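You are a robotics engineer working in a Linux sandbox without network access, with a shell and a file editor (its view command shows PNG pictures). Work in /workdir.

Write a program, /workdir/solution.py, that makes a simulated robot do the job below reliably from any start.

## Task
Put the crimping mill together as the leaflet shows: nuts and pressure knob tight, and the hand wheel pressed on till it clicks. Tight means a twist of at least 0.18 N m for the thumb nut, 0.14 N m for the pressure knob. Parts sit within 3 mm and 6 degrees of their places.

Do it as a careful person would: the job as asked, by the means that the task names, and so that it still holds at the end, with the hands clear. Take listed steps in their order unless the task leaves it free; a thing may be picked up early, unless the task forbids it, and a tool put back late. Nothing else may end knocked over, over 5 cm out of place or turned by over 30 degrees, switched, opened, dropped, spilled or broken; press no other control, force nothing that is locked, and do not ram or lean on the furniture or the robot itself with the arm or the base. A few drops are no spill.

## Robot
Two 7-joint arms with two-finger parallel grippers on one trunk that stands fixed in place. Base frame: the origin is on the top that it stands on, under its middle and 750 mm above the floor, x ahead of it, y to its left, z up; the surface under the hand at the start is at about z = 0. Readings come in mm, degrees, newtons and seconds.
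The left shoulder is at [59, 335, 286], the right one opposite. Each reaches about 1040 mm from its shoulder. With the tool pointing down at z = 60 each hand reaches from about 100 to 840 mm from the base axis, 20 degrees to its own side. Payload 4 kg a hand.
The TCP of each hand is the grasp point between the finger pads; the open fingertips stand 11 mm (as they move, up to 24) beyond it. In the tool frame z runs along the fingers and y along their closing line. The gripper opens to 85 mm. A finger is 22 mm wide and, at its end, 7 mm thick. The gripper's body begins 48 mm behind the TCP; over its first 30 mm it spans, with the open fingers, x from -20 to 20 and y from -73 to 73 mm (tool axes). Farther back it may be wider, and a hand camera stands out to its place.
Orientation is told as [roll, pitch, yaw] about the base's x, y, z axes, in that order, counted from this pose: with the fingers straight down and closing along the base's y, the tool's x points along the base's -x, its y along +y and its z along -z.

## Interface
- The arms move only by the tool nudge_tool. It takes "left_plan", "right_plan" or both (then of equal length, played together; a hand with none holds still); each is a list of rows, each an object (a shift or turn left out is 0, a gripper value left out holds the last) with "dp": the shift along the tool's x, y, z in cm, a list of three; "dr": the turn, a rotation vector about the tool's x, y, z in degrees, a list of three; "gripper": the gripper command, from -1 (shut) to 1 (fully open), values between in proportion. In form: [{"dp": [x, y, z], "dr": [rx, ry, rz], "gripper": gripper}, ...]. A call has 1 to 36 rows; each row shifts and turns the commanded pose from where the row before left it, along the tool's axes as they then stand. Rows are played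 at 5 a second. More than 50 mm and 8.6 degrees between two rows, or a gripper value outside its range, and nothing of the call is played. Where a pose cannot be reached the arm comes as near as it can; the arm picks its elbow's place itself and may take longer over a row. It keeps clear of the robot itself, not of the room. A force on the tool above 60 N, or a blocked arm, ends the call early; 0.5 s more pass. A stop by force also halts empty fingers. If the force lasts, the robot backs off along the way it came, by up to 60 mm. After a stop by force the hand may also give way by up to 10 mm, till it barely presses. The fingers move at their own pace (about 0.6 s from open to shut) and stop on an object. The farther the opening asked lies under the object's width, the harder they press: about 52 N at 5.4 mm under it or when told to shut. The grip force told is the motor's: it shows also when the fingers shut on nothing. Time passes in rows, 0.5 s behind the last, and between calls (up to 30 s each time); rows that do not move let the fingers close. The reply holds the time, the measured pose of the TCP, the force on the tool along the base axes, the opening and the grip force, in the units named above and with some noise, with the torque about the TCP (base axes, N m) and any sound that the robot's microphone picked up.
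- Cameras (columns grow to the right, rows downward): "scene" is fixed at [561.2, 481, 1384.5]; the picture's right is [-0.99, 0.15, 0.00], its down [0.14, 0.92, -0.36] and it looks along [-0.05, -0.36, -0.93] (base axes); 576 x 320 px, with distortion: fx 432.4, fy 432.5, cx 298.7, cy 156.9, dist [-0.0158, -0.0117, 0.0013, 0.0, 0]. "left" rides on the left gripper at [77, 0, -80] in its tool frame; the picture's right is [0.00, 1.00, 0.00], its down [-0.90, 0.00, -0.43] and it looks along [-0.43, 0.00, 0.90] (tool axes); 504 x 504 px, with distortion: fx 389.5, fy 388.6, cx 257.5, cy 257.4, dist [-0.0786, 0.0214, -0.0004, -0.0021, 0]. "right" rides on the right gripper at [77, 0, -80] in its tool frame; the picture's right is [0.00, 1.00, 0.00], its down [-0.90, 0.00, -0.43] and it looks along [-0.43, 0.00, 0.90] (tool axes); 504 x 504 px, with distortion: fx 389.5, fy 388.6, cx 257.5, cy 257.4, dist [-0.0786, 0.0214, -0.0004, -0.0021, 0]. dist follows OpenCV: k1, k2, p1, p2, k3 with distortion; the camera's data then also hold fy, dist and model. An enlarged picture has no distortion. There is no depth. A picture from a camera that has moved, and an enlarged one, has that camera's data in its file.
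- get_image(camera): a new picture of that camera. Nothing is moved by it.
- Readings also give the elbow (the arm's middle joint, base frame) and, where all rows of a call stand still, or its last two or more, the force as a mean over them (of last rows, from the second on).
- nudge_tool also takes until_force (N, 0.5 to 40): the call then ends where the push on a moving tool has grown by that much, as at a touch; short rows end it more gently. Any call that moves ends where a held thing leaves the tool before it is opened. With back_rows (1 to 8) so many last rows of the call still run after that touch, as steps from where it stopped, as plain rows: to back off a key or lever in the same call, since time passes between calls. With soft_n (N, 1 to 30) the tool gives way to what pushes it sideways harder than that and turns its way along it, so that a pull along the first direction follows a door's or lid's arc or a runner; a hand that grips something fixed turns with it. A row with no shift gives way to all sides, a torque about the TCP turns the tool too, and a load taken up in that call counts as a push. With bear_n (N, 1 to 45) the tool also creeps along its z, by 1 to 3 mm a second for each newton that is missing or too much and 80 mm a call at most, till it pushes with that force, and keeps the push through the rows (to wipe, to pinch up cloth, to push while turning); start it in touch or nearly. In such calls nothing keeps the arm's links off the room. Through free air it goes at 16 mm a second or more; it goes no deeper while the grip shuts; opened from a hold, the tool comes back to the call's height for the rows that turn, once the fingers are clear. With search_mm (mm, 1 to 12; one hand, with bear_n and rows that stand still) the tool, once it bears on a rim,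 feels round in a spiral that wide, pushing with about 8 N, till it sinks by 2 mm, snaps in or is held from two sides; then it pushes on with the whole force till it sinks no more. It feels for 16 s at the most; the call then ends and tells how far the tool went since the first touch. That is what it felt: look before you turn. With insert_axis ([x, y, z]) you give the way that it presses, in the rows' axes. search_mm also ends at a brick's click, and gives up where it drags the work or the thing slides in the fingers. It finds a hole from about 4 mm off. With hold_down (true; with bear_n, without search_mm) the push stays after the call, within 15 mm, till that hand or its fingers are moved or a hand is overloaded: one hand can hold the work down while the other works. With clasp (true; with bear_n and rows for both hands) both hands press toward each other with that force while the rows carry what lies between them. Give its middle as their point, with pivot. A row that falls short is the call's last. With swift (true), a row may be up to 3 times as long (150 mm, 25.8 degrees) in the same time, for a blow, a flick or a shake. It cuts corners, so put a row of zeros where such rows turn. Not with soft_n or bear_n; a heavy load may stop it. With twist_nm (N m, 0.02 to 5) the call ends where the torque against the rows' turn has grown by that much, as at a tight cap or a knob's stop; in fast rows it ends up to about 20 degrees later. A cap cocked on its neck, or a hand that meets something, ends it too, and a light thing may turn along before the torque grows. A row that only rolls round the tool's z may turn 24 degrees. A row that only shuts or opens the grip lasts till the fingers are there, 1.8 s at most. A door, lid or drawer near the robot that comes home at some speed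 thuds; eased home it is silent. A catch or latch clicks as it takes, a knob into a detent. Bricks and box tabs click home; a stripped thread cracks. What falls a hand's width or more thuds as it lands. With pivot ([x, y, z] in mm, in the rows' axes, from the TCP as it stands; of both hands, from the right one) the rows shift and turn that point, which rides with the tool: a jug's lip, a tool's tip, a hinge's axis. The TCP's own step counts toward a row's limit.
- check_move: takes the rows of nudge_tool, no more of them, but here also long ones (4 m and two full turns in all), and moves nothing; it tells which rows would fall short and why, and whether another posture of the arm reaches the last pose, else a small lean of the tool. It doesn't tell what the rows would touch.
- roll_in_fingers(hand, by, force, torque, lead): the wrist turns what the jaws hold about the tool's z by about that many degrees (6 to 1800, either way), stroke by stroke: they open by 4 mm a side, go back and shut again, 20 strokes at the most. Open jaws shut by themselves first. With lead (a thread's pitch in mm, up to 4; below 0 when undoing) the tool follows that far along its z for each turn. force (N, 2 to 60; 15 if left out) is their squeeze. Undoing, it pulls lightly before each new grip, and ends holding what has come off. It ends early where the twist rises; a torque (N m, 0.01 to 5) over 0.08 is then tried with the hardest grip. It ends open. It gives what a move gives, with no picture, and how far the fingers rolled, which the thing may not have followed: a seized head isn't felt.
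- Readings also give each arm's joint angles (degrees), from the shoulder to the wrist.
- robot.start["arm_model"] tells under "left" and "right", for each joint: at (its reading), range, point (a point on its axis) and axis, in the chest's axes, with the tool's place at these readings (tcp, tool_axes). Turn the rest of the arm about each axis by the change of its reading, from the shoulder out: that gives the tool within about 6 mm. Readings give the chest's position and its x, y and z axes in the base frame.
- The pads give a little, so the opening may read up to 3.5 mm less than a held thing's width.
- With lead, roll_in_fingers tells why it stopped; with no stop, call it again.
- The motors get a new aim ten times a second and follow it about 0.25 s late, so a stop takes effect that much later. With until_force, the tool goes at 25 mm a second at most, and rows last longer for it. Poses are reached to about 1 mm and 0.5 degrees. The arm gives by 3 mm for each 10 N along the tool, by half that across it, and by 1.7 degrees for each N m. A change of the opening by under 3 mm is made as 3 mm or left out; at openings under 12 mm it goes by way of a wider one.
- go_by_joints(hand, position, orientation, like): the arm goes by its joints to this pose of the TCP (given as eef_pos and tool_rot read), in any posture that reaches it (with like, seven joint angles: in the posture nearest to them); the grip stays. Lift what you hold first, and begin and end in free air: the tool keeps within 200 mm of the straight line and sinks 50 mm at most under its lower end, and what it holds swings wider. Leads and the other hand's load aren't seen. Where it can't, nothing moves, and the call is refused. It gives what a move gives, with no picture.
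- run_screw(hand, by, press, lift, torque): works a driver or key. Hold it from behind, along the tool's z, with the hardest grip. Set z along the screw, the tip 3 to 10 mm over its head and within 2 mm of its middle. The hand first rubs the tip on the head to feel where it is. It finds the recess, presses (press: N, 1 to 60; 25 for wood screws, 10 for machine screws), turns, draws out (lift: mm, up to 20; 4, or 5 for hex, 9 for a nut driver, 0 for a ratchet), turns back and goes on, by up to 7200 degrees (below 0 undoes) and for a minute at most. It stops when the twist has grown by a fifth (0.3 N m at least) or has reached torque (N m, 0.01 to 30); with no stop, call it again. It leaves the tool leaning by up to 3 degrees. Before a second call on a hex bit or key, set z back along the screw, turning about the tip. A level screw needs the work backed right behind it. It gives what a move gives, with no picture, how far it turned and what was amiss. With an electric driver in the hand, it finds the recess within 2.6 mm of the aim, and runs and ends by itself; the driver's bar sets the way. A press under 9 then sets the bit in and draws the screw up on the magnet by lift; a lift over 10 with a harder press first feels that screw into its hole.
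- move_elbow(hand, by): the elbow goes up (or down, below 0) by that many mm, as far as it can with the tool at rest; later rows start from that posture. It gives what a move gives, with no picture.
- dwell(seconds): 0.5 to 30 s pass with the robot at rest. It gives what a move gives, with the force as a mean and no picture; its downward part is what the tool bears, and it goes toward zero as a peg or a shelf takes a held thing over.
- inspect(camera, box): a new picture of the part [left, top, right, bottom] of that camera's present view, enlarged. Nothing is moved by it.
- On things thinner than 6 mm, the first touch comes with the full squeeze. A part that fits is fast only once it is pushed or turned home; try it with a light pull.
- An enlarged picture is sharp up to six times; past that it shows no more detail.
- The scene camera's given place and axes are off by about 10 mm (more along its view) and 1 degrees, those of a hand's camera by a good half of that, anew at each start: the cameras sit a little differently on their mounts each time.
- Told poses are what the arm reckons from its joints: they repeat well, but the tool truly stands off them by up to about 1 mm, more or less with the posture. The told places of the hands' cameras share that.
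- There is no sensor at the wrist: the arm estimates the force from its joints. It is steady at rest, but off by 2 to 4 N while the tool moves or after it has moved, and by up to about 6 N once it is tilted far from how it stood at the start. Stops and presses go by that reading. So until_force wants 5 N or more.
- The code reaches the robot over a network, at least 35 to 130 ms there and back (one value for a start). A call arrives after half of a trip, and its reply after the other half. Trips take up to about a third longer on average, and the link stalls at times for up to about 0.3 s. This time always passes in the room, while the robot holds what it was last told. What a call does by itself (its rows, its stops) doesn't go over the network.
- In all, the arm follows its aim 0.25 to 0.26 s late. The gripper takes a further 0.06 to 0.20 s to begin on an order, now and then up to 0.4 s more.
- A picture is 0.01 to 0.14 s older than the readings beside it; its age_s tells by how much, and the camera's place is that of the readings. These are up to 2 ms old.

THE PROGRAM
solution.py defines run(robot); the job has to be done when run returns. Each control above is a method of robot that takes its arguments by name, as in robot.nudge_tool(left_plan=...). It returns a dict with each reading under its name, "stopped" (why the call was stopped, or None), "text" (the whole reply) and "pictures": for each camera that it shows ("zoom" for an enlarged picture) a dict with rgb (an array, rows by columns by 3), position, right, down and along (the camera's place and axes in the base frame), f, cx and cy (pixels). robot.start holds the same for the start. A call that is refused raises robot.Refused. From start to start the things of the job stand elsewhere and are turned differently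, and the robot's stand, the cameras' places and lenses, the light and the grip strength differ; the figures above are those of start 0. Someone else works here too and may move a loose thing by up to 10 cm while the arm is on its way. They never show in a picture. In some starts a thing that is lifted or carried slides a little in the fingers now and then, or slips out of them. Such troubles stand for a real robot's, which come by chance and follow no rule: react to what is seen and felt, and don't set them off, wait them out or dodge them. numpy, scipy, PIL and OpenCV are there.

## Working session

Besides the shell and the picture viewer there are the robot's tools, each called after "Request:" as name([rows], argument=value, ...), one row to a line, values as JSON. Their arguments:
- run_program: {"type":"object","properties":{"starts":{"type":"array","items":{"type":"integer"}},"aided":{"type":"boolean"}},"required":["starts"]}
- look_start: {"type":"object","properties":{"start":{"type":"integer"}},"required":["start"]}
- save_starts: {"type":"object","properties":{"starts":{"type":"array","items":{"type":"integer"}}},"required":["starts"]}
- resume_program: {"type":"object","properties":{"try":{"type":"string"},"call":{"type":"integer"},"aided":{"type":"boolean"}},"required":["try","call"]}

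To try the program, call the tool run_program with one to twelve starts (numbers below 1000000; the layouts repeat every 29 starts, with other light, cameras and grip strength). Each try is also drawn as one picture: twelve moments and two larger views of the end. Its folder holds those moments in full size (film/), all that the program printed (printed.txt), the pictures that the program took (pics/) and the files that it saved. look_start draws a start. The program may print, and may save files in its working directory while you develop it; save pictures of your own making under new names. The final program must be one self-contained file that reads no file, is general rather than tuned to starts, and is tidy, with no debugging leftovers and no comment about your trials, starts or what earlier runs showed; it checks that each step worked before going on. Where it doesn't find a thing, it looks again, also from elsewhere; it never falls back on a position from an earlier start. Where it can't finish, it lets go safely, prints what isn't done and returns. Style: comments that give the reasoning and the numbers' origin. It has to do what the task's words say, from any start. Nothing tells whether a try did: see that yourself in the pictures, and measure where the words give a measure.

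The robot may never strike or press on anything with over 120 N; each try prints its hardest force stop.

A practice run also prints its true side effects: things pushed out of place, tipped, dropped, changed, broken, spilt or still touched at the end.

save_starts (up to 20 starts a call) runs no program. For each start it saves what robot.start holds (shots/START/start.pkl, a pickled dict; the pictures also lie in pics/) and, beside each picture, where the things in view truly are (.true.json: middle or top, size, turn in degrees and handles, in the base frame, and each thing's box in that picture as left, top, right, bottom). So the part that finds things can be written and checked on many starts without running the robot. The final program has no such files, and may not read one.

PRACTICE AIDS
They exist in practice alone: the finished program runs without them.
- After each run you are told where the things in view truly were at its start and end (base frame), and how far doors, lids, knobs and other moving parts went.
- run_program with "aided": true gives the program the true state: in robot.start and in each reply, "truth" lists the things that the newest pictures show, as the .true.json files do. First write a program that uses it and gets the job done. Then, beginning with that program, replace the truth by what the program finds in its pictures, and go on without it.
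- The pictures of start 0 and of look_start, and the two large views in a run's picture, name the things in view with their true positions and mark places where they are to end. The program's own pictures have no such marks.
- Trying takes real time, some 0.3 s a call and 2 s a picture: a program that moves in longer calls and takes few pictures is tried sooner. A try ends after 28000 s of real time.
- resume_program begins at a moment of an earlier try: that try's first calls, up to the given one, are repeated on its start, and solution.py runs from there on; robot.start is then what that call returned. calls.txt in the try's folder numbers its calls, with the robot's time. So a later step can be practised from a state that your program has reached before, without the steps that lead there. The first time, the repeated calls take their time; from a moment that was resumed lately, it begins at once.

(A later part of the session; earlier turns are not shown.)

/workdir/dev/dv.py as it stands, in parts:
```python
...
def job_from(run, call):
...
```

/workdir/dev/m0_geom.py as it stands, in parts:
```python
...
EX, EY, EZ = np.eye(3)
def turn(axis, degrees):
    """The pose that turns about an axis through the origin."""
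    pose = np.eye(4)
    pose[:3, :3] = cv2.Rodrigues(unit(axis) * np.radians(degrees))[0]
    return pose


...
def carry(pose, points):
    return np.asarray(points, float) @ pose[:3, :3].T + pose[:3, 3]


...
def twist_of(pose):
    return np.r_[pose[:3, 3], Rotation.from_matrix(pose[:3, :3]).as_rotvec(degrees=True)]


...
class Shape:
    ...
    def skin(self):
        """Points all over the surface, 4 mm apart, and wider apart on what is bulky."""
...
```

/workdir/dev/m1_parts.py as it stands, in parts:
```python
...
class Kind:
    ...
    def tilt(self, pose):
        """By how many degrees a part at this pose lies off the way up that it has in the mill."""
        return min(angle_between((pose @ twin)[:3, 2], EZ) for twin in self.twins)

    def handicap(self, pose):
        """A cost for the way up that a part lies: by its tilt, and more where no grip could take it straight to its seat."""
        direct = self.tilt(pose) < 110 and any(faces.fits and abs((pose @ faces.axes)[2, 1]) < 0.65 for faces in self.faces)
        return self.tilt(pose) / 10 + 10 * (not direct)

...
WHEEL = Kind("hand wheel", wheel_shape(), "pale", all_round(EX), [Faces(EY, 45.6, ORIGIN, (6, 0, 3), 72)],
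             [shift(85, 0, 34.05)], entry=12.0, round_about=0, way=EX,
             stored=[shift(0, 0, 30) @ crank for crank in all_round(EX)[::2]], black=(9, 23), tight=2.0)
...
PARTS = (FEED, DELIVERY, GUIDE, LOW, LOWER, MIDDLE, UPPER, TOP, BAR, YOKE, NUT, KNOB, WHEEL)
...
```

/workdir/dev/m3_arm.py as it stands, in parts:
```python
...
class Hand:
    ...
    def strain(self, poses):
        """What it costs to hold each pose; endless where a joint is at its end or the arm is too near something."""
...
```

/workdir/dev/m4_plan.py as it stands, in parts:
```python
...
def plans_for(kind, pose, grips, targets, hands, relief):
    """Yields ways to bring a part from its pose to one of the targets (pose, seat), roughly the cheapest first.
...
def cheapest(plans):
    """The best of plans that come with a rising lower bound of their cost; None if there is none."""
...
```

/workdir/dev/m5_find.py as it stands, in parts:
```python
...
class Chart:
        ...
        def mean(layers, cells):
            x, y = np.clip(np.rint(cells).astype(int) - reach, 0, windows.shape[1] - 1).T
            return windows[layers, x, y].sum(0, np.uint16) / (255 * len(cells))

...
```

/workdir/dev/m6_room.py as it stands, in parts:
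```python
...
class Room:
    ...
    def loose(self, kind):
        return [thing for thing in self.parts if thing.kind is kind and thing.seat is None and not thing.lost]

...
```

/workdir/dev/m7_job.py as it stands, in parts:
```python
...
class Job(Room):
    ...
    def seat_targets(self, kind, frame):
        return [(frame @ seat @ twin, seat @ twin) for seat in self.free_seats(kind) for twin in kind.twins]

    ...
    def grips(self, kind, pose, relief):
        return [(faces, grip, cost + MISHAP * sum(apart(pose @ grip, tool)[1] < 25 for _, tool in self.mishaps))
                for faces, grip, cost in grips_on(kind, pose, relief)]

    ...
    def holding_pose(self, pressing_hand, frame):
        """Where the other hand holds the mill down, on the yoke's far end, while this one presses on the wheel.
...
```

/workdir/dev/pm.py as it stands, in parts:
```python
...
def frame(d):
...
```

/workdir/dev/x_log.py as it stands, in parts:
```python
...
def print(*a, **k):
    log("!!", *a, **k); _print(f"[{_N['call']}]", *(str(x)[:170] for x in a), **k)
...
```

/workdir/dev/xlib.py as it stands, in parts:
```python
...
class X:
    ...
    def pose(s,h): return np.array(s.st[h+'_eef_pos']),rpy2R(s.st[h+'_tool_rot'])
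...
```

```bash
cd /workdir/runs/032_start133; grep -n '^!!' log.txt | cut -c1-200; awk '/== hand wheel/{f=1} f' log.txt | grep -vE '^      #' | grep -vE '^   (frame True)' | grep -vE "read .* merit 0\.[0-4]" | cut -c1-150 | head -90
```

```text
35:!! Trying again: the right hand stays 60 mm and 22 degrees short of its goal.
50:!! Trying again: the right hand stays 60 mm and 21 degrees short of its goal.
807:!! Trying again: the hand wheel doesn't come to lie so that it can be fitted.
909:!! Trying again: the hand wheel doesn't come to lie so that it can be fitted.
984:!! Trying again: the hand wheel isn't seen where it lay.
1045:!! Trying again: the hand wheel isn't seen where it lay.
1118:!! missing [] 3181.5 6752
== hand wheel at call 730 t 1793.3 real 4126 cpu 343
   read hand wheel merit 0.90 at [121.8 218.4  31. ] tilt 1 moved [  0.34  -0.13  -0.42 -59.96  -0.46  -0.9 ]
   plan hand wheel PARK 24[494.8   87.31  23.27] left cost 7.9 drop 0.0 tilt 29 lean 3 hold 0.97 w 45.6
   load firm 0.92 n 284 slid 0.92  moved [-0.76 -0.21 -0.58  0.05 -0.31  0.1 ]
   read hand wheel merit 0.78 at [491.2  67.3   7.8] tilt 63 moved [ 17.7    4.8   -4.14  84.68 -21.39  45.61]
   plan hand wheel PARK 24[494.8   87.31  23.27] left cost 7.1 drop 0.0 tilt 28 lean 11 hold 1.00 w 45.6
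   load firm 0.76 n 370 slid 0.88 SLID moved [-1.62 -0.28  3.79  0.04 -0.84 -0.45]
   load firm 0.71 n 370 slid 0.87 SLID moved [-1.54 -0.31  3.65  0.04 -0.92 -0.48]
   read hand wheel merit 0.81 at [494.5  76.1   8. ] tilt 63 moved [ 9.3  -0.19 -2.8   8.48 37.96 10.05]
   plan hand wheel PARK 24[494.8   87.31  23.27] left cost 7.0 drop 0.0 tilt 39 lean 3 hold 1.00 w 45.6
   load firm 0.49 n 329 slid 0.67 SLID moved [-2.88 -0.01  4.48  0.39 -0.48 -1.16]
   load firm 0.46 n 330 slid 0.69 SLID moved [-2.72 -0.09  4.24  0.29 -0.45 -1.21]
   read hand wheel merit 0.79 at [492.1  71.4   8. ] tilt 63 moved [13.59 -3.25 -1.11 -2.73 39.56  1.45]
   plan hand wheel PARK 24[494.8   87.31  23.27] left cost 7.1 drop 0.0 tilt 29 lean 11 hold 1.00 w 45.6
   load firm 0.53 n 370 slid 0.62 SLID moved [-1.53 -0.53  2.56 -0.26  0.25  0.41]
   load firm 0.53 n 226 slid 0.60  moved [-0.04 -0.19  0.19 -0.12 -0.76 -0.01]
   read hand wheel merit 0.76 at [495.9  70.7   7.9] tilt 63 moved [15.54  0.71 -2.5   0.97 39.25 -0.83]
   plan hand wheel PARK 24[494.8   87.31  23.27] left cost 7.0 drop 0.0 tilt 33 lean 7 hold 1.00 w 45.6
   load firm 0.48 n 304 slid 0.53  moved [-0.03  0.21  0.56 -0.17 -0.33  0.52]
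   read hand wheel merit 0.71 at [492.7  66.6   8.5] tilt 63 moved [18.45 -2.5  -0.45 18.6  38.46 -4.82]
   plan hand wheel PARK 24[494.8   87.31  23.27] left cost 7.2 drop 0.0 tilt 25 lean 16 hold 1.00 w 45.6
   load firm 0.72 n 384 slid 0.73  moved [ 0.23 -0.3   0.17 -0.17 -0.34  0.08]
!! Trying again: the hand wheel doesn't come to lie so that it can be fitted.
== hand wheel at call 847 t 2219.3 real 5058 cpu 813
   read hand wheel merit 0.81 at [497.8  68.7   7.9] tilt 63 moved [ 17.52   0.39  -2.51 -51.28  40.39   2.09]
   plan hand wheel PARK 24[493.77  71.17  23.27] right cost 7.7 drop 0.0 tilt 34 lean 7 hold 0.99 w 45.6
   load firm 0.63 n 328 slid 0.69  moved [-0.04  0.06  0.38  0.2  -0.17 -0.53]
   read hand wheel merit 0.77 at [509.2  77.6   9.2] tilt 63 moved [14.17 -2.12 -2.95  0.51 37.46 10.12]
   plan hand wheel PARK 24[493.77  71.17  23.27] left cost 6.7 drop 0.0 tilt 38 lean 3 hold 1.00 w 45.6
   load firm 0.67 n 345 slid 0.69  moved [ 0.19 -0.13  0.97  0.21 -0.7  -0.49]
   read hand wheel merit 0.76 at [508.6  77.6   8.4] tilt 63 moved [14.44 -1.39 -2.11  0.53 37.77 10.13]
   plan hand wheel PARK 24[493.77  71.17  23.27] left cost 6.7 drop 0.0 tilt 38 lean 3 hold 1.00 w 45.6
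   load firm 0.65 n 342 slid 0.67  moved [ 0.02  0.04  0.41  0.1  -1.06  0.04]
   read hand wheel merit 0.78 at [504.4  75.    8. ] tilt 63 moved [10.   -1.26 -4.32 11.96 38.29  7.3 ]
   plan hand wheel PARK 24[493.77  71.17  23.27] left cost 6.7 drop 0.0 tilt 38 lean 3 hold 1.00 w 45.6
   load firm 0.53 n 332 slid 0.58  moved [ 0.06  0.52  0.51  0.42 -0.32  0.01]
   read hand wheel merit 0.79 at [506.6  76.4   8.4] tilt 63 moved [12.42 -1.79 -2.65 -1.92 39.08  1.32]
   plan hand wheel PARK 24[493.77  71.17  23.27] left cost 6.7 drop 0.0 tilt 38 lean 3 hold 1.00 w 45.6
   load firm 0.55 n 330 slid 0.59  moved [-0.09  0.25  0.32  0.42 -0.4  -0.27]
   read hand wheel merit 0.76 at [505.7  75.8   8. ] tilt 63 moved [ 11.03  -1.9   -3.69 -14.93  38.54   6.41]
   plan hand wheel PARK 24[493.77  71.17  23.27] left cost 6.7 drop 0.0 tilt 38 lean 3 hold 1.00 w 45.6
   load firm 0.63 n 344 slid 0.67  moved [ 0.12 -0.02  0.38  0.25 -0.62 -0.42]
!! Trying again: the hand wheel doesn't come to lie so that it can be fitted.
== hand wheel at call 955 t 2588.2 real 5658 cpu 1112
   read hand wheel merit 0.80 at [501.9  75.8   8.4] tilt 63 moved [ 7.79  0.6  -3.82  6.11 36.88 13.4 ]
   plan hand wheel PARK 24[488.77  76.17  23.27] left cost 6.7 drop 0.0 tilt 38 lean 3 hold 1.00 w 45.6
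   load firm 0.65 n 344 slid 0.67  moved [ 0.28  0.04  0.73 -0.   -1.18  0.19]
   read hand wheel merit 0.79 at [503.3  81.3   7.6] tilt 63 moved [13.83 -1.79 -4.5   3.55 39.    6.71]
   plan hand wheel PARK 24[488.77  76.17  23.27] left cost 6.7 drop 0.0 tilt 38 lean 3 hold 1.00 w 45.6
   load firm 0.69 n 342 slid 0.71  moved [ 0.28  0.09  0.56  0.22 -0.58 -0.12]
   read hand wheel merit 0.78 at [499.2  82.2   8.5] tilt 63 moved [10.34  0.04 -2.36  9.26 37.65 10.25]
   plan hand wheel PARK 24[488.77  76.17  23.27] left cost 6.7 drop 0.0 tilt 38 lean 3 hold 1.00 w 45.6
   load firm 0.54 n 327 slid 0.61  moved [ 0.01  0.15  0.59  0.17 -0.3  -0.08]
   read hand wheel merit 0.79 at [500.3  82.2   8.2] tilt 63 moved [11.07 -0.94 -3.27 -5.57 38.47  4.86]
   plan hand wheel PARK 24[488.77  76.17  23.27] left cost 6.7 drop 0.0 tilt 38 lean 3 hold 1.00 w 45.6
   load firm 0.65 n 344 slid 0.69  moved [ 0.22 -0.06  0.59 -0.14 -1.09  0.29]
!! Trying again: the hand wheel isn't seen where it lay.
== hand wheel at call 1033 t 2841.9 real 6029 cpu 1286
   read hand wheel merit 0.57 at [506.6  79.9   8.1] tilt 61
   read hand wheel merit 0.68 at [506.6  79.8   8. ] tilt 61
   sought hand wheel
   read hand wheel merit 0.76 at [505.4  80.6   7.5] tilt 63 moved [ 0.64  1.26 -0.28  3.03  1.38  0.1 ]
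   plan hand wheel PARK 24[558.83 -11.23  23.27] right cost 8.2 drop 0.0 tilt 8 lean 31 hold 1.00 w 45.6
   load firm 0.83 n 404 slid 0.85  moved [ 0.62 -0.18  1.18  0.07 -0.85 -0.2 ]
   read hand wheel merit 0.71 at [548.    0.7   7.7] tilt 63 moved [ 14.27   2.3   -1.75 -34.88  39.81  -3.72]
   plan hand wheel PARK 7[559.   -11.93  22.63] right cost 7.7 drop 0.0 tilt 38 lean 26 hold 1.00 w 45.6
   load firm 0.55 n 332 slid 0.68 SLID moved [-2.94  0.16  5.06  0.51  0.7  -0.85]
   load firm 0.54 n 332 slid 0.67 SLID moved [-3.09  0.09  5.31  0.45  0.76 -0.86]
!! Trying again: the hand wheel isn't seen where it lay.
== hand wheel at call 1101 t 3050.6 real 6384 cpu 1463
   read hand wheel merit 0.50 at [556.4  -6.6  29.6] tilt 1
   tumbled hand wheel merit 0.82 (array([556.7,  -3.5,  21.5]), 7)
   sought hand wheel
   read hand wheel merit 0.81 at [556.8  -3.5  20. ] tilt 5 moved [ 0.   -0.61 -1.3   1.97  0.35  0.  ]
   plan hand wheel  right cost 3.7 drop 0.0 tilt 16 lean 15 hold 1.00 w 45.6
   load firm 0.82 n 380 slid 0.87  moved [ 0.43  0.36  1.07  0.37 -0.82 -0.04]
   load firm 0.86 n 362 slid 0.87  moved [-0.03  0.    0.01  0.04  0.02  0.1 ]
   inserted [ 0.12 -0.11 -0.53 -0.22  0.03  0.18]
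   NOTE #1147 right F=[-18.1, 20.8, -0.4] ['heard: snap']
!! missing [] 3181.5 6752
```

```bash
cd /workdir/runs/032_start133; sed -n 1,60p log.txt | grep -E '#(4[5-9]|5[0-9]|6[0-9]|7[0-9]|8[0-2]) |^!!|mount' | cut -c1-330 | sed -e 's/real=[0-9.]* //' -e 's/ F=[^]]*] M=[^]]*]//'
```

```text
   mount right [  0.76   0.84 -11.03   0.11  -0.15  -0.04] frame [380.32 -22.81  -0.13   0.     0.   130.69]
      #45 t=71.4 nudge_ r n=4  p=[203.9, -100.0, 544.9] r=[-1.4, 14.8, -140.2] w=85.2 g=0.0 
      #50 t=78.0 nudge_ r n=13  p=[374.1, -71.0, 227.0] r=[6.0, 29.5, -78.1] w=85.2 g=0.1  j=[141, -27, 106, 119, 0, 37, 71]
      #51 t=79.7 move_e r n=0 {'by': 300} p=[374.4, -71.3, 227.1] r=[6.0, 29.5, -78.2] w=85.2 g=0.1 ['right hand out of reach, approached as far as the arm can: row 1']
      #53 t=82.0 nudge_ r n=9  p=[367.1, -0.3, 203.1] r=[3.7, 5.2, -55.8] w=85.2 g=0.0 ['right hand out of reach, approached as far as the arm can: row 5 (row 5: joint 1 at its end (1 is at the shoulder); short by 4.0 mm and 2.0 degrees)']
      #54 t=82.9 move_e r n=0 {'by': 300} p=[366.7, -0.5, 203.1] r=[3.6, 5.1, -55.8] w=85.2 g=0.0 ['right hand out of reach, approached as far as the arm can: row 1']
      #55 t=83.8 nudge_ r n=4  p=[366.7, -0.6, 203.1] r=[3.6, 5.1, -55.8] w=85.2 g=0.1 ['right hand out of reach, approached as far as the arm can: row 1 (row 1: joint 1 at its end (1 is at the shoulder); short by 21.0 mm and 8.0 degrees)']
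      #56 t=84.7 move_e r n=0 {'by': 300} p=[366.7, -0.6, 203.0] r=[3.6, 5.1, -55.8] w=85.2 g=0.1 ['right hand out of reach, approached as far as the arm can: row 1']
      #57 t=85.6 nudge_ r n=4  p=[366.7, -0.6, 203.0] r=[3.6, 5.1, -55.8] w=85.2 g=0.0 ['right hand out of reach, approached as far as the arm can: row 1 (row 1: joint 1 at its end (1 is at the shoulder); short by 21.0 mm and 8.0 degrees)']
      #58 t=86.7 move_e r n=0 {'by': 300} p=[366.7, -0.6, 203.0] r=[3.6, 5.1, -55.8] w=85.2 g=0.0 ['right hand out of reach, approached as far as the arm can: row 1']
!! Trying again: the right hand stays 60 mm and 22 degrees short of its goal.
      #59 t=87.6 nudge_ l n=1  p=[419.6, 594.8, 365.3] r=[0.0, 0.0, -144.2] w=85.2 g=0.0 
      #60 t=88.4 nudge_ r n=1  p=[366.7, -0.6, 203.0] r=[3.6, 5.1, -55.8] w=85.2 g=0.0 
      #61 t=90.4 nudge_ r n=6  p=[418.1, -71.9, 310.5] r=[3.0, 30.0, -39.0] w=85.2 g=0.0 
      #62 t=93.5 move_e r n=0 {'by': 300} p=[417.7, -71.6, 310.4] r=[3.0, 30.0, -39.0] w=85.2 g=0.1 ['right hand out of reach, approached as far as the arm can: row 1']
      #64 t=94.8 nudge_ r n=2  p=[417.2, -72.1, 310.4] r=[3.0, 30.0, -39.0] w=85.2 g=0.1 
      #66 t=97.1 nudge_ r n=7  p=[373.0, -72.7, 226.6] r=[5.7, 29.3, -78.5] w=85.2 g=0.1 
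      #68 t=99.6 nudge_ r n=9  p=[366.4, -1.0, 202.8] r=[3.3, 5.3, -55.9] w=85.2 g=0.1 ['right hand out of reach, approached as far as the arm can: row 5 (row 5: joint 1 at its end (1 is at the shoulder); short by 4.0 mm and 2.0 degrees)']
      #69 t=100.5 move_e r n=0 {'by': 300} p=[366.0, -1.2, 202.8] r=[3.2, 5.2, -55.9] w=85.2 g=0.1 ['right hand out of reach, approached as far as the arm can: row 1']
      #70 t=101.4 nudge_ r n=4  p=[366.0, -1.2, 202.8] r=[3.2, 5.2, -55.9] w=85.2 g=0.1 ['right hand out of reach, approached as far as the arm can: row 1 (row 1: joint 1 at its end (1 is at the shoulder); short by 21.0 mm and 8.0 degrees)']
      #71 t=102.3 move_e r n=0 {'by': 300} p=[366.0, -1.2, 202.8] r=[3.2, 5.2, -55.9] w=85.2 g=0.3 ['right hand out of reach, approached as far as the arm can: row 1']
      #72 t=103.2 nudge_ r n=4  p=[365.9, -1.2, 202.8] r=[3.2, 5.2, -55.9] w=85.2 g=0.0 ['right hand out of reach, approached as far as the arm can: row 1 (row 1: joint 1 at its end (1 is at the shoulder); short by 21.0 mm and 8.0 degrees)']
      #73 t=104.1 move_e r n=0 {'by': 300} p=[365.9, -1.2, 202.8] r=[3.2, 5.2, -55.9] w=85.2 g=0.0 ['right hand out of reach, approached as far as the arm can: row 1']
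!! Trying again: the right hand stays 60 mm and 21 degrees short of its goal.
      #74 t=105.1 nudge_ l n=1  p=[419.6, 594.8, 365.3] r=[0.0, 0.0, -144.2] w=85.2 g=0.0 
      #75 t=105.9 nudge_ r n=1  p=[366.0, -1.2, 202.8] r=[3.2, 5.2, -55.9] w=85.2 g=0.1 
      #76 t=107.0 nudge_ l n=2  p=[420.3, 595.4, 366.2] r=[0.0, 0.0, -143.7] w=85.2 g=0.0 
      #77 t=108.0 move_e l n=0 {'by': 300} p=[420.3, 595.4, 366.3] r=[0.0, 0.0, -143.7] w=85.2 g=0.0 ['left hand out of reach, approached as far as the arm can: row 1']
      #78 t=113.9 nudge_ r n=26  p=[420.6, -595.8, 366.2] r=[-0.2, 0.3, 144.0] w=85.2 g=0.1  j=[101, -30, 109, 75, 28, 93, -23]
      #79 t=120.7 go_by_ r n=0 {'position': [419.9, -595.0, 365.8], 'orientation': [0, 0, np.float64(143.999999999856)], 'like': [-36, 20, 0, 85, 0, 75, 0]} p=[419.6, -595.3, 366.2] r=[0.1, -0.1, 144.1] w=85.2 g=0.0 
      #80 t=121.7 move_e r n=0 {'by': 300} p=[419.7, -595.0, 366.5] r=[0.1, -0.1, 144.1] w=85.2 g=0.1 ['right hand out of reach, approached as far as the arm can: row 1']
      #81 t=126.8 nudge_ r n=21  p=[345.7, 26.7, 309.4] r=[2.6, 30.1, 140.5] w=85.2 g=0.0  j=[48, 32, -36, 77, 42, 97, -126]
```

```bash
cd /workdir/dev; sed -n 155,331p m1_parts.py
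```

```text
def leaflet_shape():
    """The board of 420 x 302 mm that leans back, from the middle of its foot; with the grid printed on it."""
    shape, lean = Shape(6.0), turn(EX, LEAFLET_LEAN)
    shape.boxes.append((lean @ shift(0, 152.5, -3), np.array([210, 152.5, 2.5])))
    for u in (-210, 210, *(80.7 * (np.arange(6) - 2.5))):
        shape.line(carry(lean, (u, 10, 0)), carry(lean, (u, 272.5, 0)))
    for v in (3, 305, *(10 + 87.5 * np.arange(4))):
        shape.line(carry(lean, (-200, v, 0)), carry(lean, (200, v, 0)))
    return shape


def stand_shape():
    """What of the robot itself stands on the table: the mast in its middle and the feet of the arms."""
    shape = Shape()
    shape.rod(ORIGIN, 2, 0, 330, 55, rims=(0, 0), outline=False)
    for side in SIDES:
        shape.rod(np.array([60, 330 * side, 0]), 2, 0, 330, 50, rims=(0, 0), outline=False)
    return shape


class Faces:
    """Two opposite faces to grip, width apart along the axis across, and the patch of them that the pads should cover.

    enough is the part of the patch (mm^2) that makes a sure grip; fits tells whether the fingers are then out of
    the way at the part's seat. The tips reach bite mm past the patch where there is room, since a thin plate would
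    soon slide out. axes has its origin in the patch's middle and its y across.
    """

    def __init__(self, across, width, centre, half, enough, fits=True, bite=2.5):
        self.width, self.enough, self.fits, self.bite = width, enough, fits, bite
        self.axes = upright(across, EX if across[2] else EZ, centre)
        steps = [np.arange(0.25 - h, h, 0.5) if h else np.zeros(1) for h in half]
        self.patch = centre + np.stack(np.meshgrid(*steps), -1).reshape(-1, 3)

    def turned(self, pose):
        other = copy.copy(self)
        other.axes, other.patch = pose @ self.axes, carry(pose, self.patch)
        return other

    def hold(self, grip):
        """How sure the grip is (0 to 1) with the tool at this pose in the part's axes."""
        x, _, z = carry(inverse(grip), self.patch).T
        return min(1.0, 0.25 * np.count_nonzero((np.abs(x) < 11) & (z < finger_tip(self.width) - 0.5)) / self.enough)


HALF_TURN = [np.eye(4), turn(EZ, 180)]
ANY_WAY_UP = HALF_TURN + [turn(EX, 180), turn(EY, 180)]


def all_round(axis):
    return [turn(axis, degrees) for degrees in range(0, 360, 15)]


class Kind:
    """A kind of part.

    twins are the turns that leave it the same, round the axis (0 or 2) that it is round about, if any.
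    It comes to its seat from the side that way points to, begins to engage entry mm before the seat, and may be
    let go up to drop mm above it, guided as it is there. The last tight mm are pressed, or screwed where there is
    a thread (its pitch in mm, the twist to give in N m). stored are its poses on the trays' wooden fixtures.
    Over the span of x that black gives, it is black instead of its colour.
    """

    def __init__(self, name, shape, colour, twins, faces=(), seats=(), entry=0.0, drop=0.0, round_about=None, way=EZ,
                 stored=(), black=(0, 0), tight=0.0, thread=None):
        self.name, self.shape, self.colour, self.twins, self.way, self.stored = name, shape, colour, twins, way, list(stored)
        self.seats, self.entry, self.drop, self.round_about = seats, entry, drop, round_about
        self.tight, self.thread = tight, thread
        self.faces = list(faces) if round_about is None else [f.turned(t) for f in faces for t in twins[:12]]
        self.middle, self.radius, self.black = shape.middle, shape.radius, black

    def patches(self, eye):
        """Points that this eye (own axes) should see in each colour, drawn in so that none falls on the background."""
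        faces = self.shape.sketch(eye)[2]
        black = (faces[:, 0] > self.black[0]) & (faces[:, 0] < self.black[1])
        groups = [(self.colour, faces[~black])] + [("black", faces[black])] * int(black.sum() > 1)
        return [(colour, 0.8 * points + 0.2 * points.mean(0)) for colour, points in groups]

    def laid(self, rotation, height=0.0):
        """The pose with this rotation that has the middle over the origin and the lowest point at this height."""
        return shift(*-carry(rotation, self.middle)[:2], height - carry(rotation, self.shape.skin)[:, 2].min()) @ rotation

    def rests(self):
        """The ways that the part can lie on a level top, upright first: on each face of its hull that holds it."""
        planes, weight, rests = ConvexHull(self.shape.skin).equations, self.shape.skin.mean(0), []
        for plane in planes[np.argsort(planes[:, 2])]:
            down, height = plane[:3], -plane @ (*weight, 1)
            # A table stays on end, with its weight 46 mm up; the longer parts don't.
            if height < 50 and (planes @ (*(weight + height * down), 1)).max() < 0.3 and all(
                    angle_between(twin[:3, :3] @ down, -rest[2, :3]) > 14 for rest in rests for twin in self.twins):
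                rests.append(self.laid(swing(down, -EZ)))
        return rests

    def attitudes(self):
        """All ways up that the part can have when it leans on something, about 15 degrees apart."""
        attitudes = []
        for n, z in enumerate(np.linspace(-1, 1, 180)):
            down = turn(EZ, 137.5 * n)[:3, :3] @ (np.sqrt(1 - z * z), 0, z)     # the golden angle spreads them evenly
            if all(angle_between(twin[:3, :3] @ down, -other[2, :3]) > 10 for other in attitudes for twin in self.twins):
                attitudes.append(self.laid(swing(down, -EZ)))
        return attitudes

    def tilt(self, pose):
        """By how many degrees a part at this pose lies off the way up that it has in the mill."""
        return min(angle_between((pose @ twin)[:3, 2], EZ) for twin in self.twins)

    def handicap(self, pose):
        """A cost for the way up that a part lies: by its tilt, and more where no grip could take it straight to its seat."""
        direct = self.tilt(pose) < 110 and any(faces.fits and abs((pose @ faces.axes)[2, 1]) < 0.65 for faces in self.faces)
        return self.tilt(pose) / 10 + 10 * (not direct)

    def period(self, rest):
        """By how many degrees a part that lies so has to be turned about the vertical to look the same."""
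        if self.round_about == 2 and abs(rest[2, 2]) > 0.99:
            return 1
        return 360 if self.unlike(rest, turn(EZ, 180) @ rest) else 180

    def unlike(self, a, b):
        """Whether two poses differ by more than a fit makes good, or the part's symmetry."""
        if np.linalg.norm(carry(a, self.middle) - carry(b, self.middle)) > max(4.0, 0.15 * self.radius):
            return True
        return apart_in_turn(a, b @ np.array(self.twins)).min() > 14


def table_kind(name, colour, slotted, y):
    # It is seated by its plate's edges. To turn it over, a leg is taken by its edges or sides, or the plate is pinched.
    faces = [Faces(EY, 50, (0, 0, 38), (9, 0, 3), 100, bite=8.0)]
    for side in SIDES:
        faces += [Faces(EY, 34, (36 * side, 0, 14), (2, 0, 10), 100, fits=False, bite=6.0),
                  Faces(EX, 4, (36 * side, 0, 15), (0, 9, 9), 400, fits=False),
                  Faces(EZ, 6, (0, 15 * side, 38), (9, 9, 0), 300, fits=False)]
    return Kind(name, table_shape(slotted), colour, HALF_TURN[:2 - slotted], faces, [shift(0, y, TABLE_TOP - 41)],
                entry=BASE_TOP + 41 - TABLE_TOP, drop=1.0)


def bearing_kind(name, colour, height, notches, bottom, drop):
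    faces = [Faces(EX, 18.8, ORIGIN, (0, 9, height / 2), 190),
             Faces(EY, 28, ORIGIN, (9, 0, height / 2), 190, fits=False),
             Faces(EZ, height, ORIGIN, (9, 9, 0), 190, fits=False)]
    # It has 0.4 mm of play on the posts and is kept to the outer end of that, since the rollers end 0.6 mm from it.
    return Kind(name, bearing_shape(height, notches), colour, ANY_WAY_UP if len(notches) == 2 else HALF_TURN, faces,
                [shift(x, 0, bottom + height / 2) for x in (-60.3, 60.3)], entry=POST_TOP - bottom, drop=drop)


def roller_kind(name, colour, driven, height):
    return Kind(name, roller_shape(driven), colour, all_round(EX), [Faces(EY, 27.5, ORIGIN, (9, 0, 2), 72)],
                [shift(0, 0, height)], entry=POST_TOP + 4 - height, drop=10.0, round_about=0,
                stored=[shift(0, 0, 25)], black=(-81.5, -71.5))


FRAME = Kind("frame", frame_shape(), "crimson", HALF_TURN)
FEED = table_kind("feed table", "cream", True, -52)
DELIVERY = table_kind("delivery table", "teal", False, 52)
GUIDE = Kind("paper guide", guide_shape(), "red", HALF_TURN,
             [Faces(EX, 8, (0, 0, 3.5), (0, 9, 6.5), 190), Faces(EY, 38, (0, 0, 3.5), (4, 0, 6.5), 150)],
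             [shift(x, -55, TABLE_TOP + 3.7) for x in (-24, 24)], entry=6.3, drop=1.0)
LOW = bearing_kind("low bearing", "brass", 12.3, (1,), SILL_TOP, 24.0)
LOWER = roller_kind("lower roller", "steel", True, 34.05)
MIDDLE = bearing_kind("middle bearing", "pale", 27.3, (-1, 1), 34.3, 3.0)
UPPER = roller_kind("upper roller", "blue", False, 61.35)
TOP = bearing_kind("top bearing", "black", 18.0, (-1,), 61.6, 7.0)
BAR = Kind("pressure bar", bar_shape(), "steel", ANY_WAY_UP, [Faces(EY, 19.2, ORIGIN, (9, 0, 4), 130, bite=5.0)],
           [shift(0, 0, 83.6)], entry=10.4, drop=2.0, stored=[shift(0, 0, 18)])
YOKE = Kind("yoke", yoke_shape(), "crimson", HALF_TURN, [Faces(EY, 56, ORIGIN, (9, 0, 4), 130, bite=6.0)],
            [shift(0, 0, 94)], entry=STUD_TOP - POST_TOP, drop=2.0, stored=[shift(0, 0, 18)])
# Nuts (M6) and knob (M8) get twice the twist that is asked for, since the wrist reads it only to 0.12 N m.
NUT = Kind("thumb nut", nut_shape(), "brass", all_round(EZ), [Faces(EY, 25.6, (0, 0, 10.4), (3, 0, 4.5), 50)],
           [shift(x, y, YOKE_TOP) for x, y in STUDS], entry=STUD_TOP - YOKE_TOP, round_about=2, tight=5.7, thread=(1.0, 0.38))
KNOB = Kind("pressure knob", knob_shape(), "black", all_round(EZ), [Faces(EY, 33.6, (0, 0, 28.4), (3, 0, 6), 66)],
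            [shift(0, 0, 88.2)], entry=9.8, round_about=2, stored=[shift(0, 0, 8.6)], tight=5.6, thread=(1.25, 0.31))
WHEEL = Kind("hand wheel", wheel_shape(), "pale", all_round(EX), [Faces(EY, 45.6, ORIGIN, (6, 0, 3), 72)],
             [shift(85, 0, 34.05)], entry=12.0, round_about=0, way=EX,
             stored=[shift(0, 0, 30) @ crank for crank in all_round(EX)[::2]], black=(9, 23), tight=2.0)
# The leaflet's steps 2 to 13, in its order.
```

```bash
cd /workdir/dev; cat m4_plan.py
```

```text
# ---------------------------------------------------------------- planning grips
class Relief:
    """The height of all that stands on the table, in cells of 1 mm."""

    CORNER, SIZE = np.array([-200, -950]), np.array([1400, 1900])

    def __init__(self, things, ground=0.0):
        heights = np.full(self.SIZE, ground, np.float32)
        for thing in things:
            (x, y), patch = relief_patch(thing.kind.shape, tuple(thing.pose.round(4).ravel()))
            part = heights[x:x + patch.shape[0], y:y + patch.shape[1]]
            np.maximum(part, patch, out=part)
        self.grown = {0: heights}

    @classmethod
    def cells(cls, points):
        return np.clip(np.rint(points[..., :2]).astype(int) - cls.CORNER, 0, cls.SIZE - 1)

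    def heights(self, points, room=0):
        """The greatest height within room mm (an even number) of each point."""
        if room not in self.grown:
            # Crosses and squares in turn grow it by an octagon, which is near enough to a circle and much quicker.
            crossed = cv2.dilate(self.grown[0], cv2.getStructuringElement(cv2.MORPH_CROSS, (3, 3)), iterations=room // 2)
            self.grown[room] = cv2.dilate(crossed, np.ones((room + 1, room + 1)))
        return self.grown[room][tuple(self.cells(points).T)]

    def lift(self, points, room=0):
        """How far the points have to rise to be clear of everything within room mm; below 0 where they are."""
        return float((self.heights(points, room) - points[:, 2]).max())


@functools.lru_cache(64)
def relief_patch(shape, pose):
    """The heights of a shape at a pose (16 numbers), found by rays from far above, and the first cell of them."""
    pose, far = np.reshape(pose, (4, 4)), 1e6
    cells = Relief.cells(carry(pose, shape.skin))
    low, high = np.maximum(cells.min(0) - 2, 0), np.minimum(cells.max(0) + 3, Relief.SIZE)
    x, y = np.mgrid[low[0]:high[0], low[1]:high[1]]
    feet, back = np.c_[np.c_[x.ravel(), y.ravel()] + Relief.CORNER, np.zeros(x.size)], inverse(pose)
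    entry = shape.entry(carry(back, (*pose[:2, 3], far)), carry(back, feet), 0.0)
    return low, (far * (1 - entry)).reshape(x.shape).astype(np.float32)


APPROACH_SLACK, RELEASE_SLACK = 9, 4    # by how much the fingers stand wider than the part, before and after the grip
TIP_GAP = 0.8                           # between the finger tips and what lies under them
STEEPEST = 56                           # degrees of tilt; beyond, the gripper's body comes down on the table
LEAST_HOLD = 0.2


@functools.cache
def finger_sweep(width, slack):
    """Points all over the hand, both shut on this width and opened by the slack."""
    return np.vstack([hand_shape(round(width + slack)).skin, hand_shape(round(width), False).skin])


def rising(tool):
    """The way up between the pads, along which the fingers come to a part and leave it."""
    return unit(EZ - tool[2, 1] * tool[:3, 1])


def raised(tool, height):
    return shift(rising(tool) * height / rising(tool)[2]) @ tool


def drawn_back(tool, relief, points, spare=0.0, room=0):
    """The tool's pose, raised till the points are clear of all within room mm, but for spare mm; None if they never are."""
    for _ in range(3):
        lift = relief.lift(carry(tool, points), room) + TIP_GAP - spare
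        if lift < 0.05:
            return tool
        tool = raised(tool, lift)
    return None


def way_out(kind, pose, tool, opening):
    """From where the opened hand can rise past the very part that it grips at this pose.

    That is where it stands, or else 30 mm back along its fingers; None if neither will do.
    """
    def fouls(tool, way):
        points, way = carry(inverse(pose) @ tool, hand_shape(round(opening), False).skin), way @ pose[:3, :3]
        near = np.linalg.norm(np.cross(points - kind.middle, way), axis=1) < kind.radius + 1
        return (kind.shape.entry(1e5 * way, points[near], 0.5) < 1).any()

    if not fouls(tool, rising(tool)):
        return tool
    back = tool @ shift(0, 0, -30)
    return None if fouls(tool, -tool[:3, 2]) or fouls(back, rising(back)) else back


def has_room(kind, pose, tool, width, slack, relief, spare=0.0):
    """Whether the hand can come to this grip and leave it, opened by the slack."""
    out = way_out(kind, pose, tool, width + slack)
    return out is not None and all(relief.lift(carry(place, finger_sweep(width, slack))) <= spare for place in (tool, out))


def cramped(tool, relief, points):
    """A cost for what stands within 2 and 4 mm beside the hand, since places are known to about that."""
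    return sum(np.clip(0.3 * relief.lift(carry(tool, points), room), 0, 1.5) for room in (2, 4))


def grips_on(kind, pose, relief):
    """All grips on a part that lies at this pose: (faces, the tool's pose in the part's axes, cost)."""
    grips = []
    for faces in kind.faces:
        if abs((pose @ faces.axes)[2, 1]) > 0.65:
            continue
        points = finger_sweep(faces.width, APPROACH_SLACK)
        for angle, flip in itertools.product(range(0, 360, 5), (0, 180)):
            central = faces.axes @ turn(EY, angle) @ turn(EZ, flip)
            tilt = tilt_of(pose @ central)
            if tilt > STEEPEST:
                continue
            reach = carry(inverse(central), faces.patch)[:, 2].max() + faces.bite
            deepest = pose @ central @ shift(0, 0, reach - finger_tip(faces.width))
            # A finger is wider than a small part, so beside a rim it may have room only higher up or off the middle.
            for aside, room in ((0, 0), (0, 4), (-5, 0), (5, 0))[:4 if kind.round_about is None else 2]:
                tool = drawn_back(shift(aside * np.cross(rising(deepest), deepest[:3, 1])) @ deepest, relief, points, room=room)
                if tool is None or faces.hold(inverse(pose) @ tool) < LEAST_HOLD:
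                    continue
                squeeze = cramped(tool, relief, points)
                if has_room(kind, pose, tool, faces.width, APPROACH_SLACK, relief):
                    grips.append((faces, inverse(pose) @ tool, 0.03 * tilt + 0.1 * abs(aside) + squeeze))
                if not (aside or room or squeeze):
                    break
    return grips


def roomier_steps(points, relief, centre):
    """The best level steps by which a part (its points) could slide to more room, and not far from the centre."""
    def buried(step):
        return np.count_nonzero(relief.heights(points + step) > points[:, 2] + 2)

    def crowding(step):
        near = [np.mean(relief.heights(points + step, room) > points[:, 2].min() + 6) for room in (4, 12, 20, 30)]
        return sum(near) + np.linalg.norm(step) / 1000 + np.linalg.norm(points.mean(0) + step - centre) / 2000

    steps = [length * turn(EZ, way)[:3, 0] for way in range(0, 360, 20) for length in (15, 25, 40)]
    free = [step for step in steps if all(buried(share * step) <= buried(ORIGIN) + 3 for share in (0.25, 0.5, 0.75, 1))]
    return sorted(free, key=crowding)[:8]


class Plan:
    """How a part is moved: by which hand and grip, to which pose, and how far short of that it is let go.

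    seat is that pose in the frame's axes, or None if the part is only set down to be taken afresh.
    """

    def __init__(self, hand, faces, grip, target, seat, drop, cost):
        self.hand, self.faces, self.grip, self.target = hand, faces, grip, target
        self.seat, self.drop, self.cost = seat, drop, cost


def plans_for(kind, pose, grips, targets, hands, relief):
    """Yields ways to bring a part from its pose to one of the targets (pose, seat), roughly the cheapest first.

    hands holds what each hand costs in itself.
    """
    if not grips or not targets:
        return
    seated = targets[0][1] is not None
    held = np.array([grip for _, grip, _ in grips])
    placed = np.array([target for target, _ in targets])[None] @ held[:, None]
    lean = tilt_of(placed)
    fits = np.array([faces.fits or not seated for faces, _, _ in grips])[:, None]
    pairs = np.argwhere(fits & (lean < STEEPEST))
    placed, lean, by_grip = placed[tuple(pairs.T)], lean[tuple(pairs.T)], pairs[:, 0]
    used, by_used = np.unique(by_grip, return_inverse=True)
    common = np.array([grips[g][2] + 4 * (1 - grips[g][0].hold(held[g])) for g in used])[by_used] + 0.05 * lean
    taken, above = pose @ held[used], shift(0, 0, 20 + kind.entry * seated)
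    threaded = seated and kind.thread is not None
    costs = np.array([common + extra + 2 * (threaded and ~hand.can_screw(placed))
                      + (0.002 * apart_in_turn(hand.pose, taken)
                         + np.maximum(hand.strain(taken), hand.strain(shift(0, 0, 50) @ taken)))[by_used]
                      + np.maximum(hand.strain(placed), hand.strain(above @ placed)) for hand, extra in hands.items()])
    for h, pair in zip(*np.unravel_index(np.argsort(costs, axis=None), costs.shape)):
        if not np.isfinite(costs[h, pair]):
            return
        (faces, grip, _), (target, seat) = grips[pairs[pair, 0]], targets[pairs[pair, 1]]
        points, allowed = finger_sweep(faces.width, RELEASE_SLACK), kind.drop * seated
        tool = drawn_back(target @ grip, relief, points, allowed)
        if tool is None:
            continue
        shallower = inverse(target) @ tool
        hold = faces.hold(shallower)
        if not (hold >= LEAST_HOLD and has_room(kind, target, tool, faces.width, RELEASE_SLACK, relief, allowed)
                and has_room(kind, pose, pose @ shallower, faces.width, APPROACH_SLACK, relief)):
            continue
        drop = float(np.clip(relief.lift(carry(tool, points)) + TIP_GAP, 0, allowed))
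        more = 4 * (faces.hold(grip) - hold) + 0.03 * drop + (0 if seated else cramped(tool, relief, points))
        yield costs[h, pair], Plan(list(hands)[h], faces, shallower, target, seat, drop, costs[h, pair] + more)


def cheapest(plans):
    """The best of plans that come with a rising lower bound of their cost; None if there is none."""
    best = None
    for bound, plan in plans:
        if best and bound >= best.cost:
            break
        if not best or plan.cost < best.cost:
            best = plan
    return best
```

```bash
cd /workdir/dev; export OMP_NUM_THREADS=1; cat > t5.py <<'E'
from dv import *
for k in PARTS:
    out=[]
    planes=ConvexHull(k.shape.skin).equations; w=k.shape.skin.mean(0)
    for r in k.rests:
        pts=carry(r,k.shape.skin); c=carry(r,w); feet=pts[pts[:,2]<0.35]
        try:
            h=ConvexHull(feet[:,:2]).equations; m=-(h@(*c[:2],1)).max()
        except Exception: m=0
        out.append(f"tilt {k.tilt(r):.0f} h {c[2]:.1f} margin {m:.1f} ({np.degrees(np.arctan2(m,c[2])):.0f}deg) hc {k.handicap(r):.1f}")
    print(k.name,out)
job=job_from('032_start133',730)
print(twist_of(job.frame.pose),[ (t.kind.name,twist_of(t.pose)) for t in job.trays], twist_of(job.leaflet.pose))
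w=job.loose(WHEEL)[0]; print(w.pose)
relief=job.relief(w); grips=job.grips(WHEEL,w.pose,relief); print(len(grips))
for f in (job.frame.pose, job.frame.pose@turn(EZ,180)):
  for h in job.hands:
    p=cheapest(plans_for(WHEEL,w.pose,grips,job.seat_targets(WHEEL,f),{h:0},relief)); print(h.side,p and p.cost, job.holding_pose(h,f)[0], min(h.strain(w.pose@g) for _,g,_ in grips))
E
python3 t5.py
```

```text
feed table ['tilt 0 h 31.0 margin 17.0 (29deg) hc 0.0', 'tilt 74 h 45.1 margin 17.0 (21deg) hc 7.4', 'tilt 74 h 45.1 margin 17.0 (21deg) hc 7.4', 'tilt 77 h 23.5 margin 9.5 (22deg) hc 17.7', 'tilt 77 h 23.5 margin 9.5 (22deg) hc 17.7', 'tilt 180 h 10.0 margin 25.0 (68deg) hc 28.0']
delivery table ['tilt 0 h 31.0 margin 17.0 (29deg) hc 0.0', 'tilt 74 h 45.1 margin 17.0 (21deg) hc 7.4', 'tilt 77 h 23.5 margin 9.5 (22deg) hc 17.7', 'tilt 180 h 10.0 margin 25.0 (68deg) hc 28.0']
paper guide ['tilt 0 h 10.8 margin 1.5 (8deg) hc 0.0', 'tilt 90 h 4.0 margin 4.5 (48deg) hc 9.0', 'tilt 90 h 19.0 margin 4.0 (12deg) hc 9.0', 'tilt 180 h 9.2 margin 4.0 (24deg) hc 28.0']
low bearing ['tilt 0 h 5.7 margin 9.4 (59deg) hc 0.0', 'tilt 90 h 14.0 margin 5.7 (22deg) hc 9.0', 'tilt 90 h 9.4 margin 5.7 (31deg) hc 19.0', 'tilt 180 h 6.6 margin 9.4 (55deg) hc 28.0']
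lower roller ['tilt 8 h 14.7 margin 1.9 (7deg) hc 0.8']
middle bearing ['tilt 0 h 13.7 margin 9.4 (35deg) hc 0.0', 'tilt 90 h 14.0 margin 9.4 (34deg) hc 9.0', 'tilt 90 h 9.4 margin 13.6 (55deg) hc 19.0']
upper roller ['tilt 8 h 14.8 margin 1.9 (7deg) hc 0.8']
top bearing ['tilt 0 h 9.4 margin 9.4 (45deg) hc 0.0', 'tilt 90 h 14.0 margin 8.6 (31deg) hc 9.0', 'tilt 90 h 9.4 margin 8.6 (42deg) hc 19.0', 'tilt 180 h 8.6 margin 9.4 (48deg) hc 28.0']
pressure bar ['tilt 0 h 3.9 margin 13.8 (74deg) hc 0.0', 'tilt 90 h 13.8 margin 3.9 (16deg) hc 19.0']
yoke ['tilt 0 h 4.0 margin 28.0 (82deg) hc 0.0', 'tilt 90 h 28.0 margin 4.0 (8deg) hc 19.0', 'tilt 180 h 4.0 margin 28.0 (82deg) hc 28.0']
thumb nut ['tilt 0 h 8.0 margin 6.4 (39deg) hc 0.0', 'tilt 44 h 10.4 margin 0.8 (4deg) hc 4.4', 'tilt 90 h 13.1 margin 1.9 (8deg) hc 9.0', 'tilt 180 h 6.3 margin 12.2 (63deg) hc 28.0']
pressure knob ['tilt 0 h 22.4 margin 3.4 (9deg) hc 0.0', 'tilt 59 h 15.1 margin 0.3 (1deg) hc 5.9', 'tilt 90 h 17.2 margin 0.5 (2deg) hc 9.0', 'tilt 180 h 11.5 margin 16.2 (55deg) hc 28.0']
hand wheel ['tilt 7 h 28.1 margin 1.5 (3deg) hc 0.7', 'tilt 64 h 13.6 margin 1.5 (6deg) hc 6.4', 'tilt 90 h 10.5 margin 17.2 (58deg) hc 9.0', 'tilt 39 h 17.1 margin -2.1 (-7deg) hc 3.9', 'tilt 24 h 17.7 margin 0.3 (1deg) hc 2.4']
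[380.55 -22.58  -0.4    0.02   0.05 130.74] [('yoke tray', array([250.49, 235.63,  -0.41,   0.  ,   0.  , 137.44])), ('roller tray', array([ 658.91, -194.33,   -0.47,    0.  ,    0.  ,  134.99]))] [ 284.74 -129.46    3.07    0.27   -0.18  131.6 ]
[[ -0.74  -0.    -0.68 127.76]
 [  0.68   0.    -0.74 212.49]
 [  0.    -1.    -0.    30.82]
 [  0.     0.     0.     1.  ]]
99
left None -0.21694649364719526 0.0
right None 0.9027253455680362 0.3218027703955663
left None inf 0.0
right None 0.12219955894259915 0.3218027703955663
```

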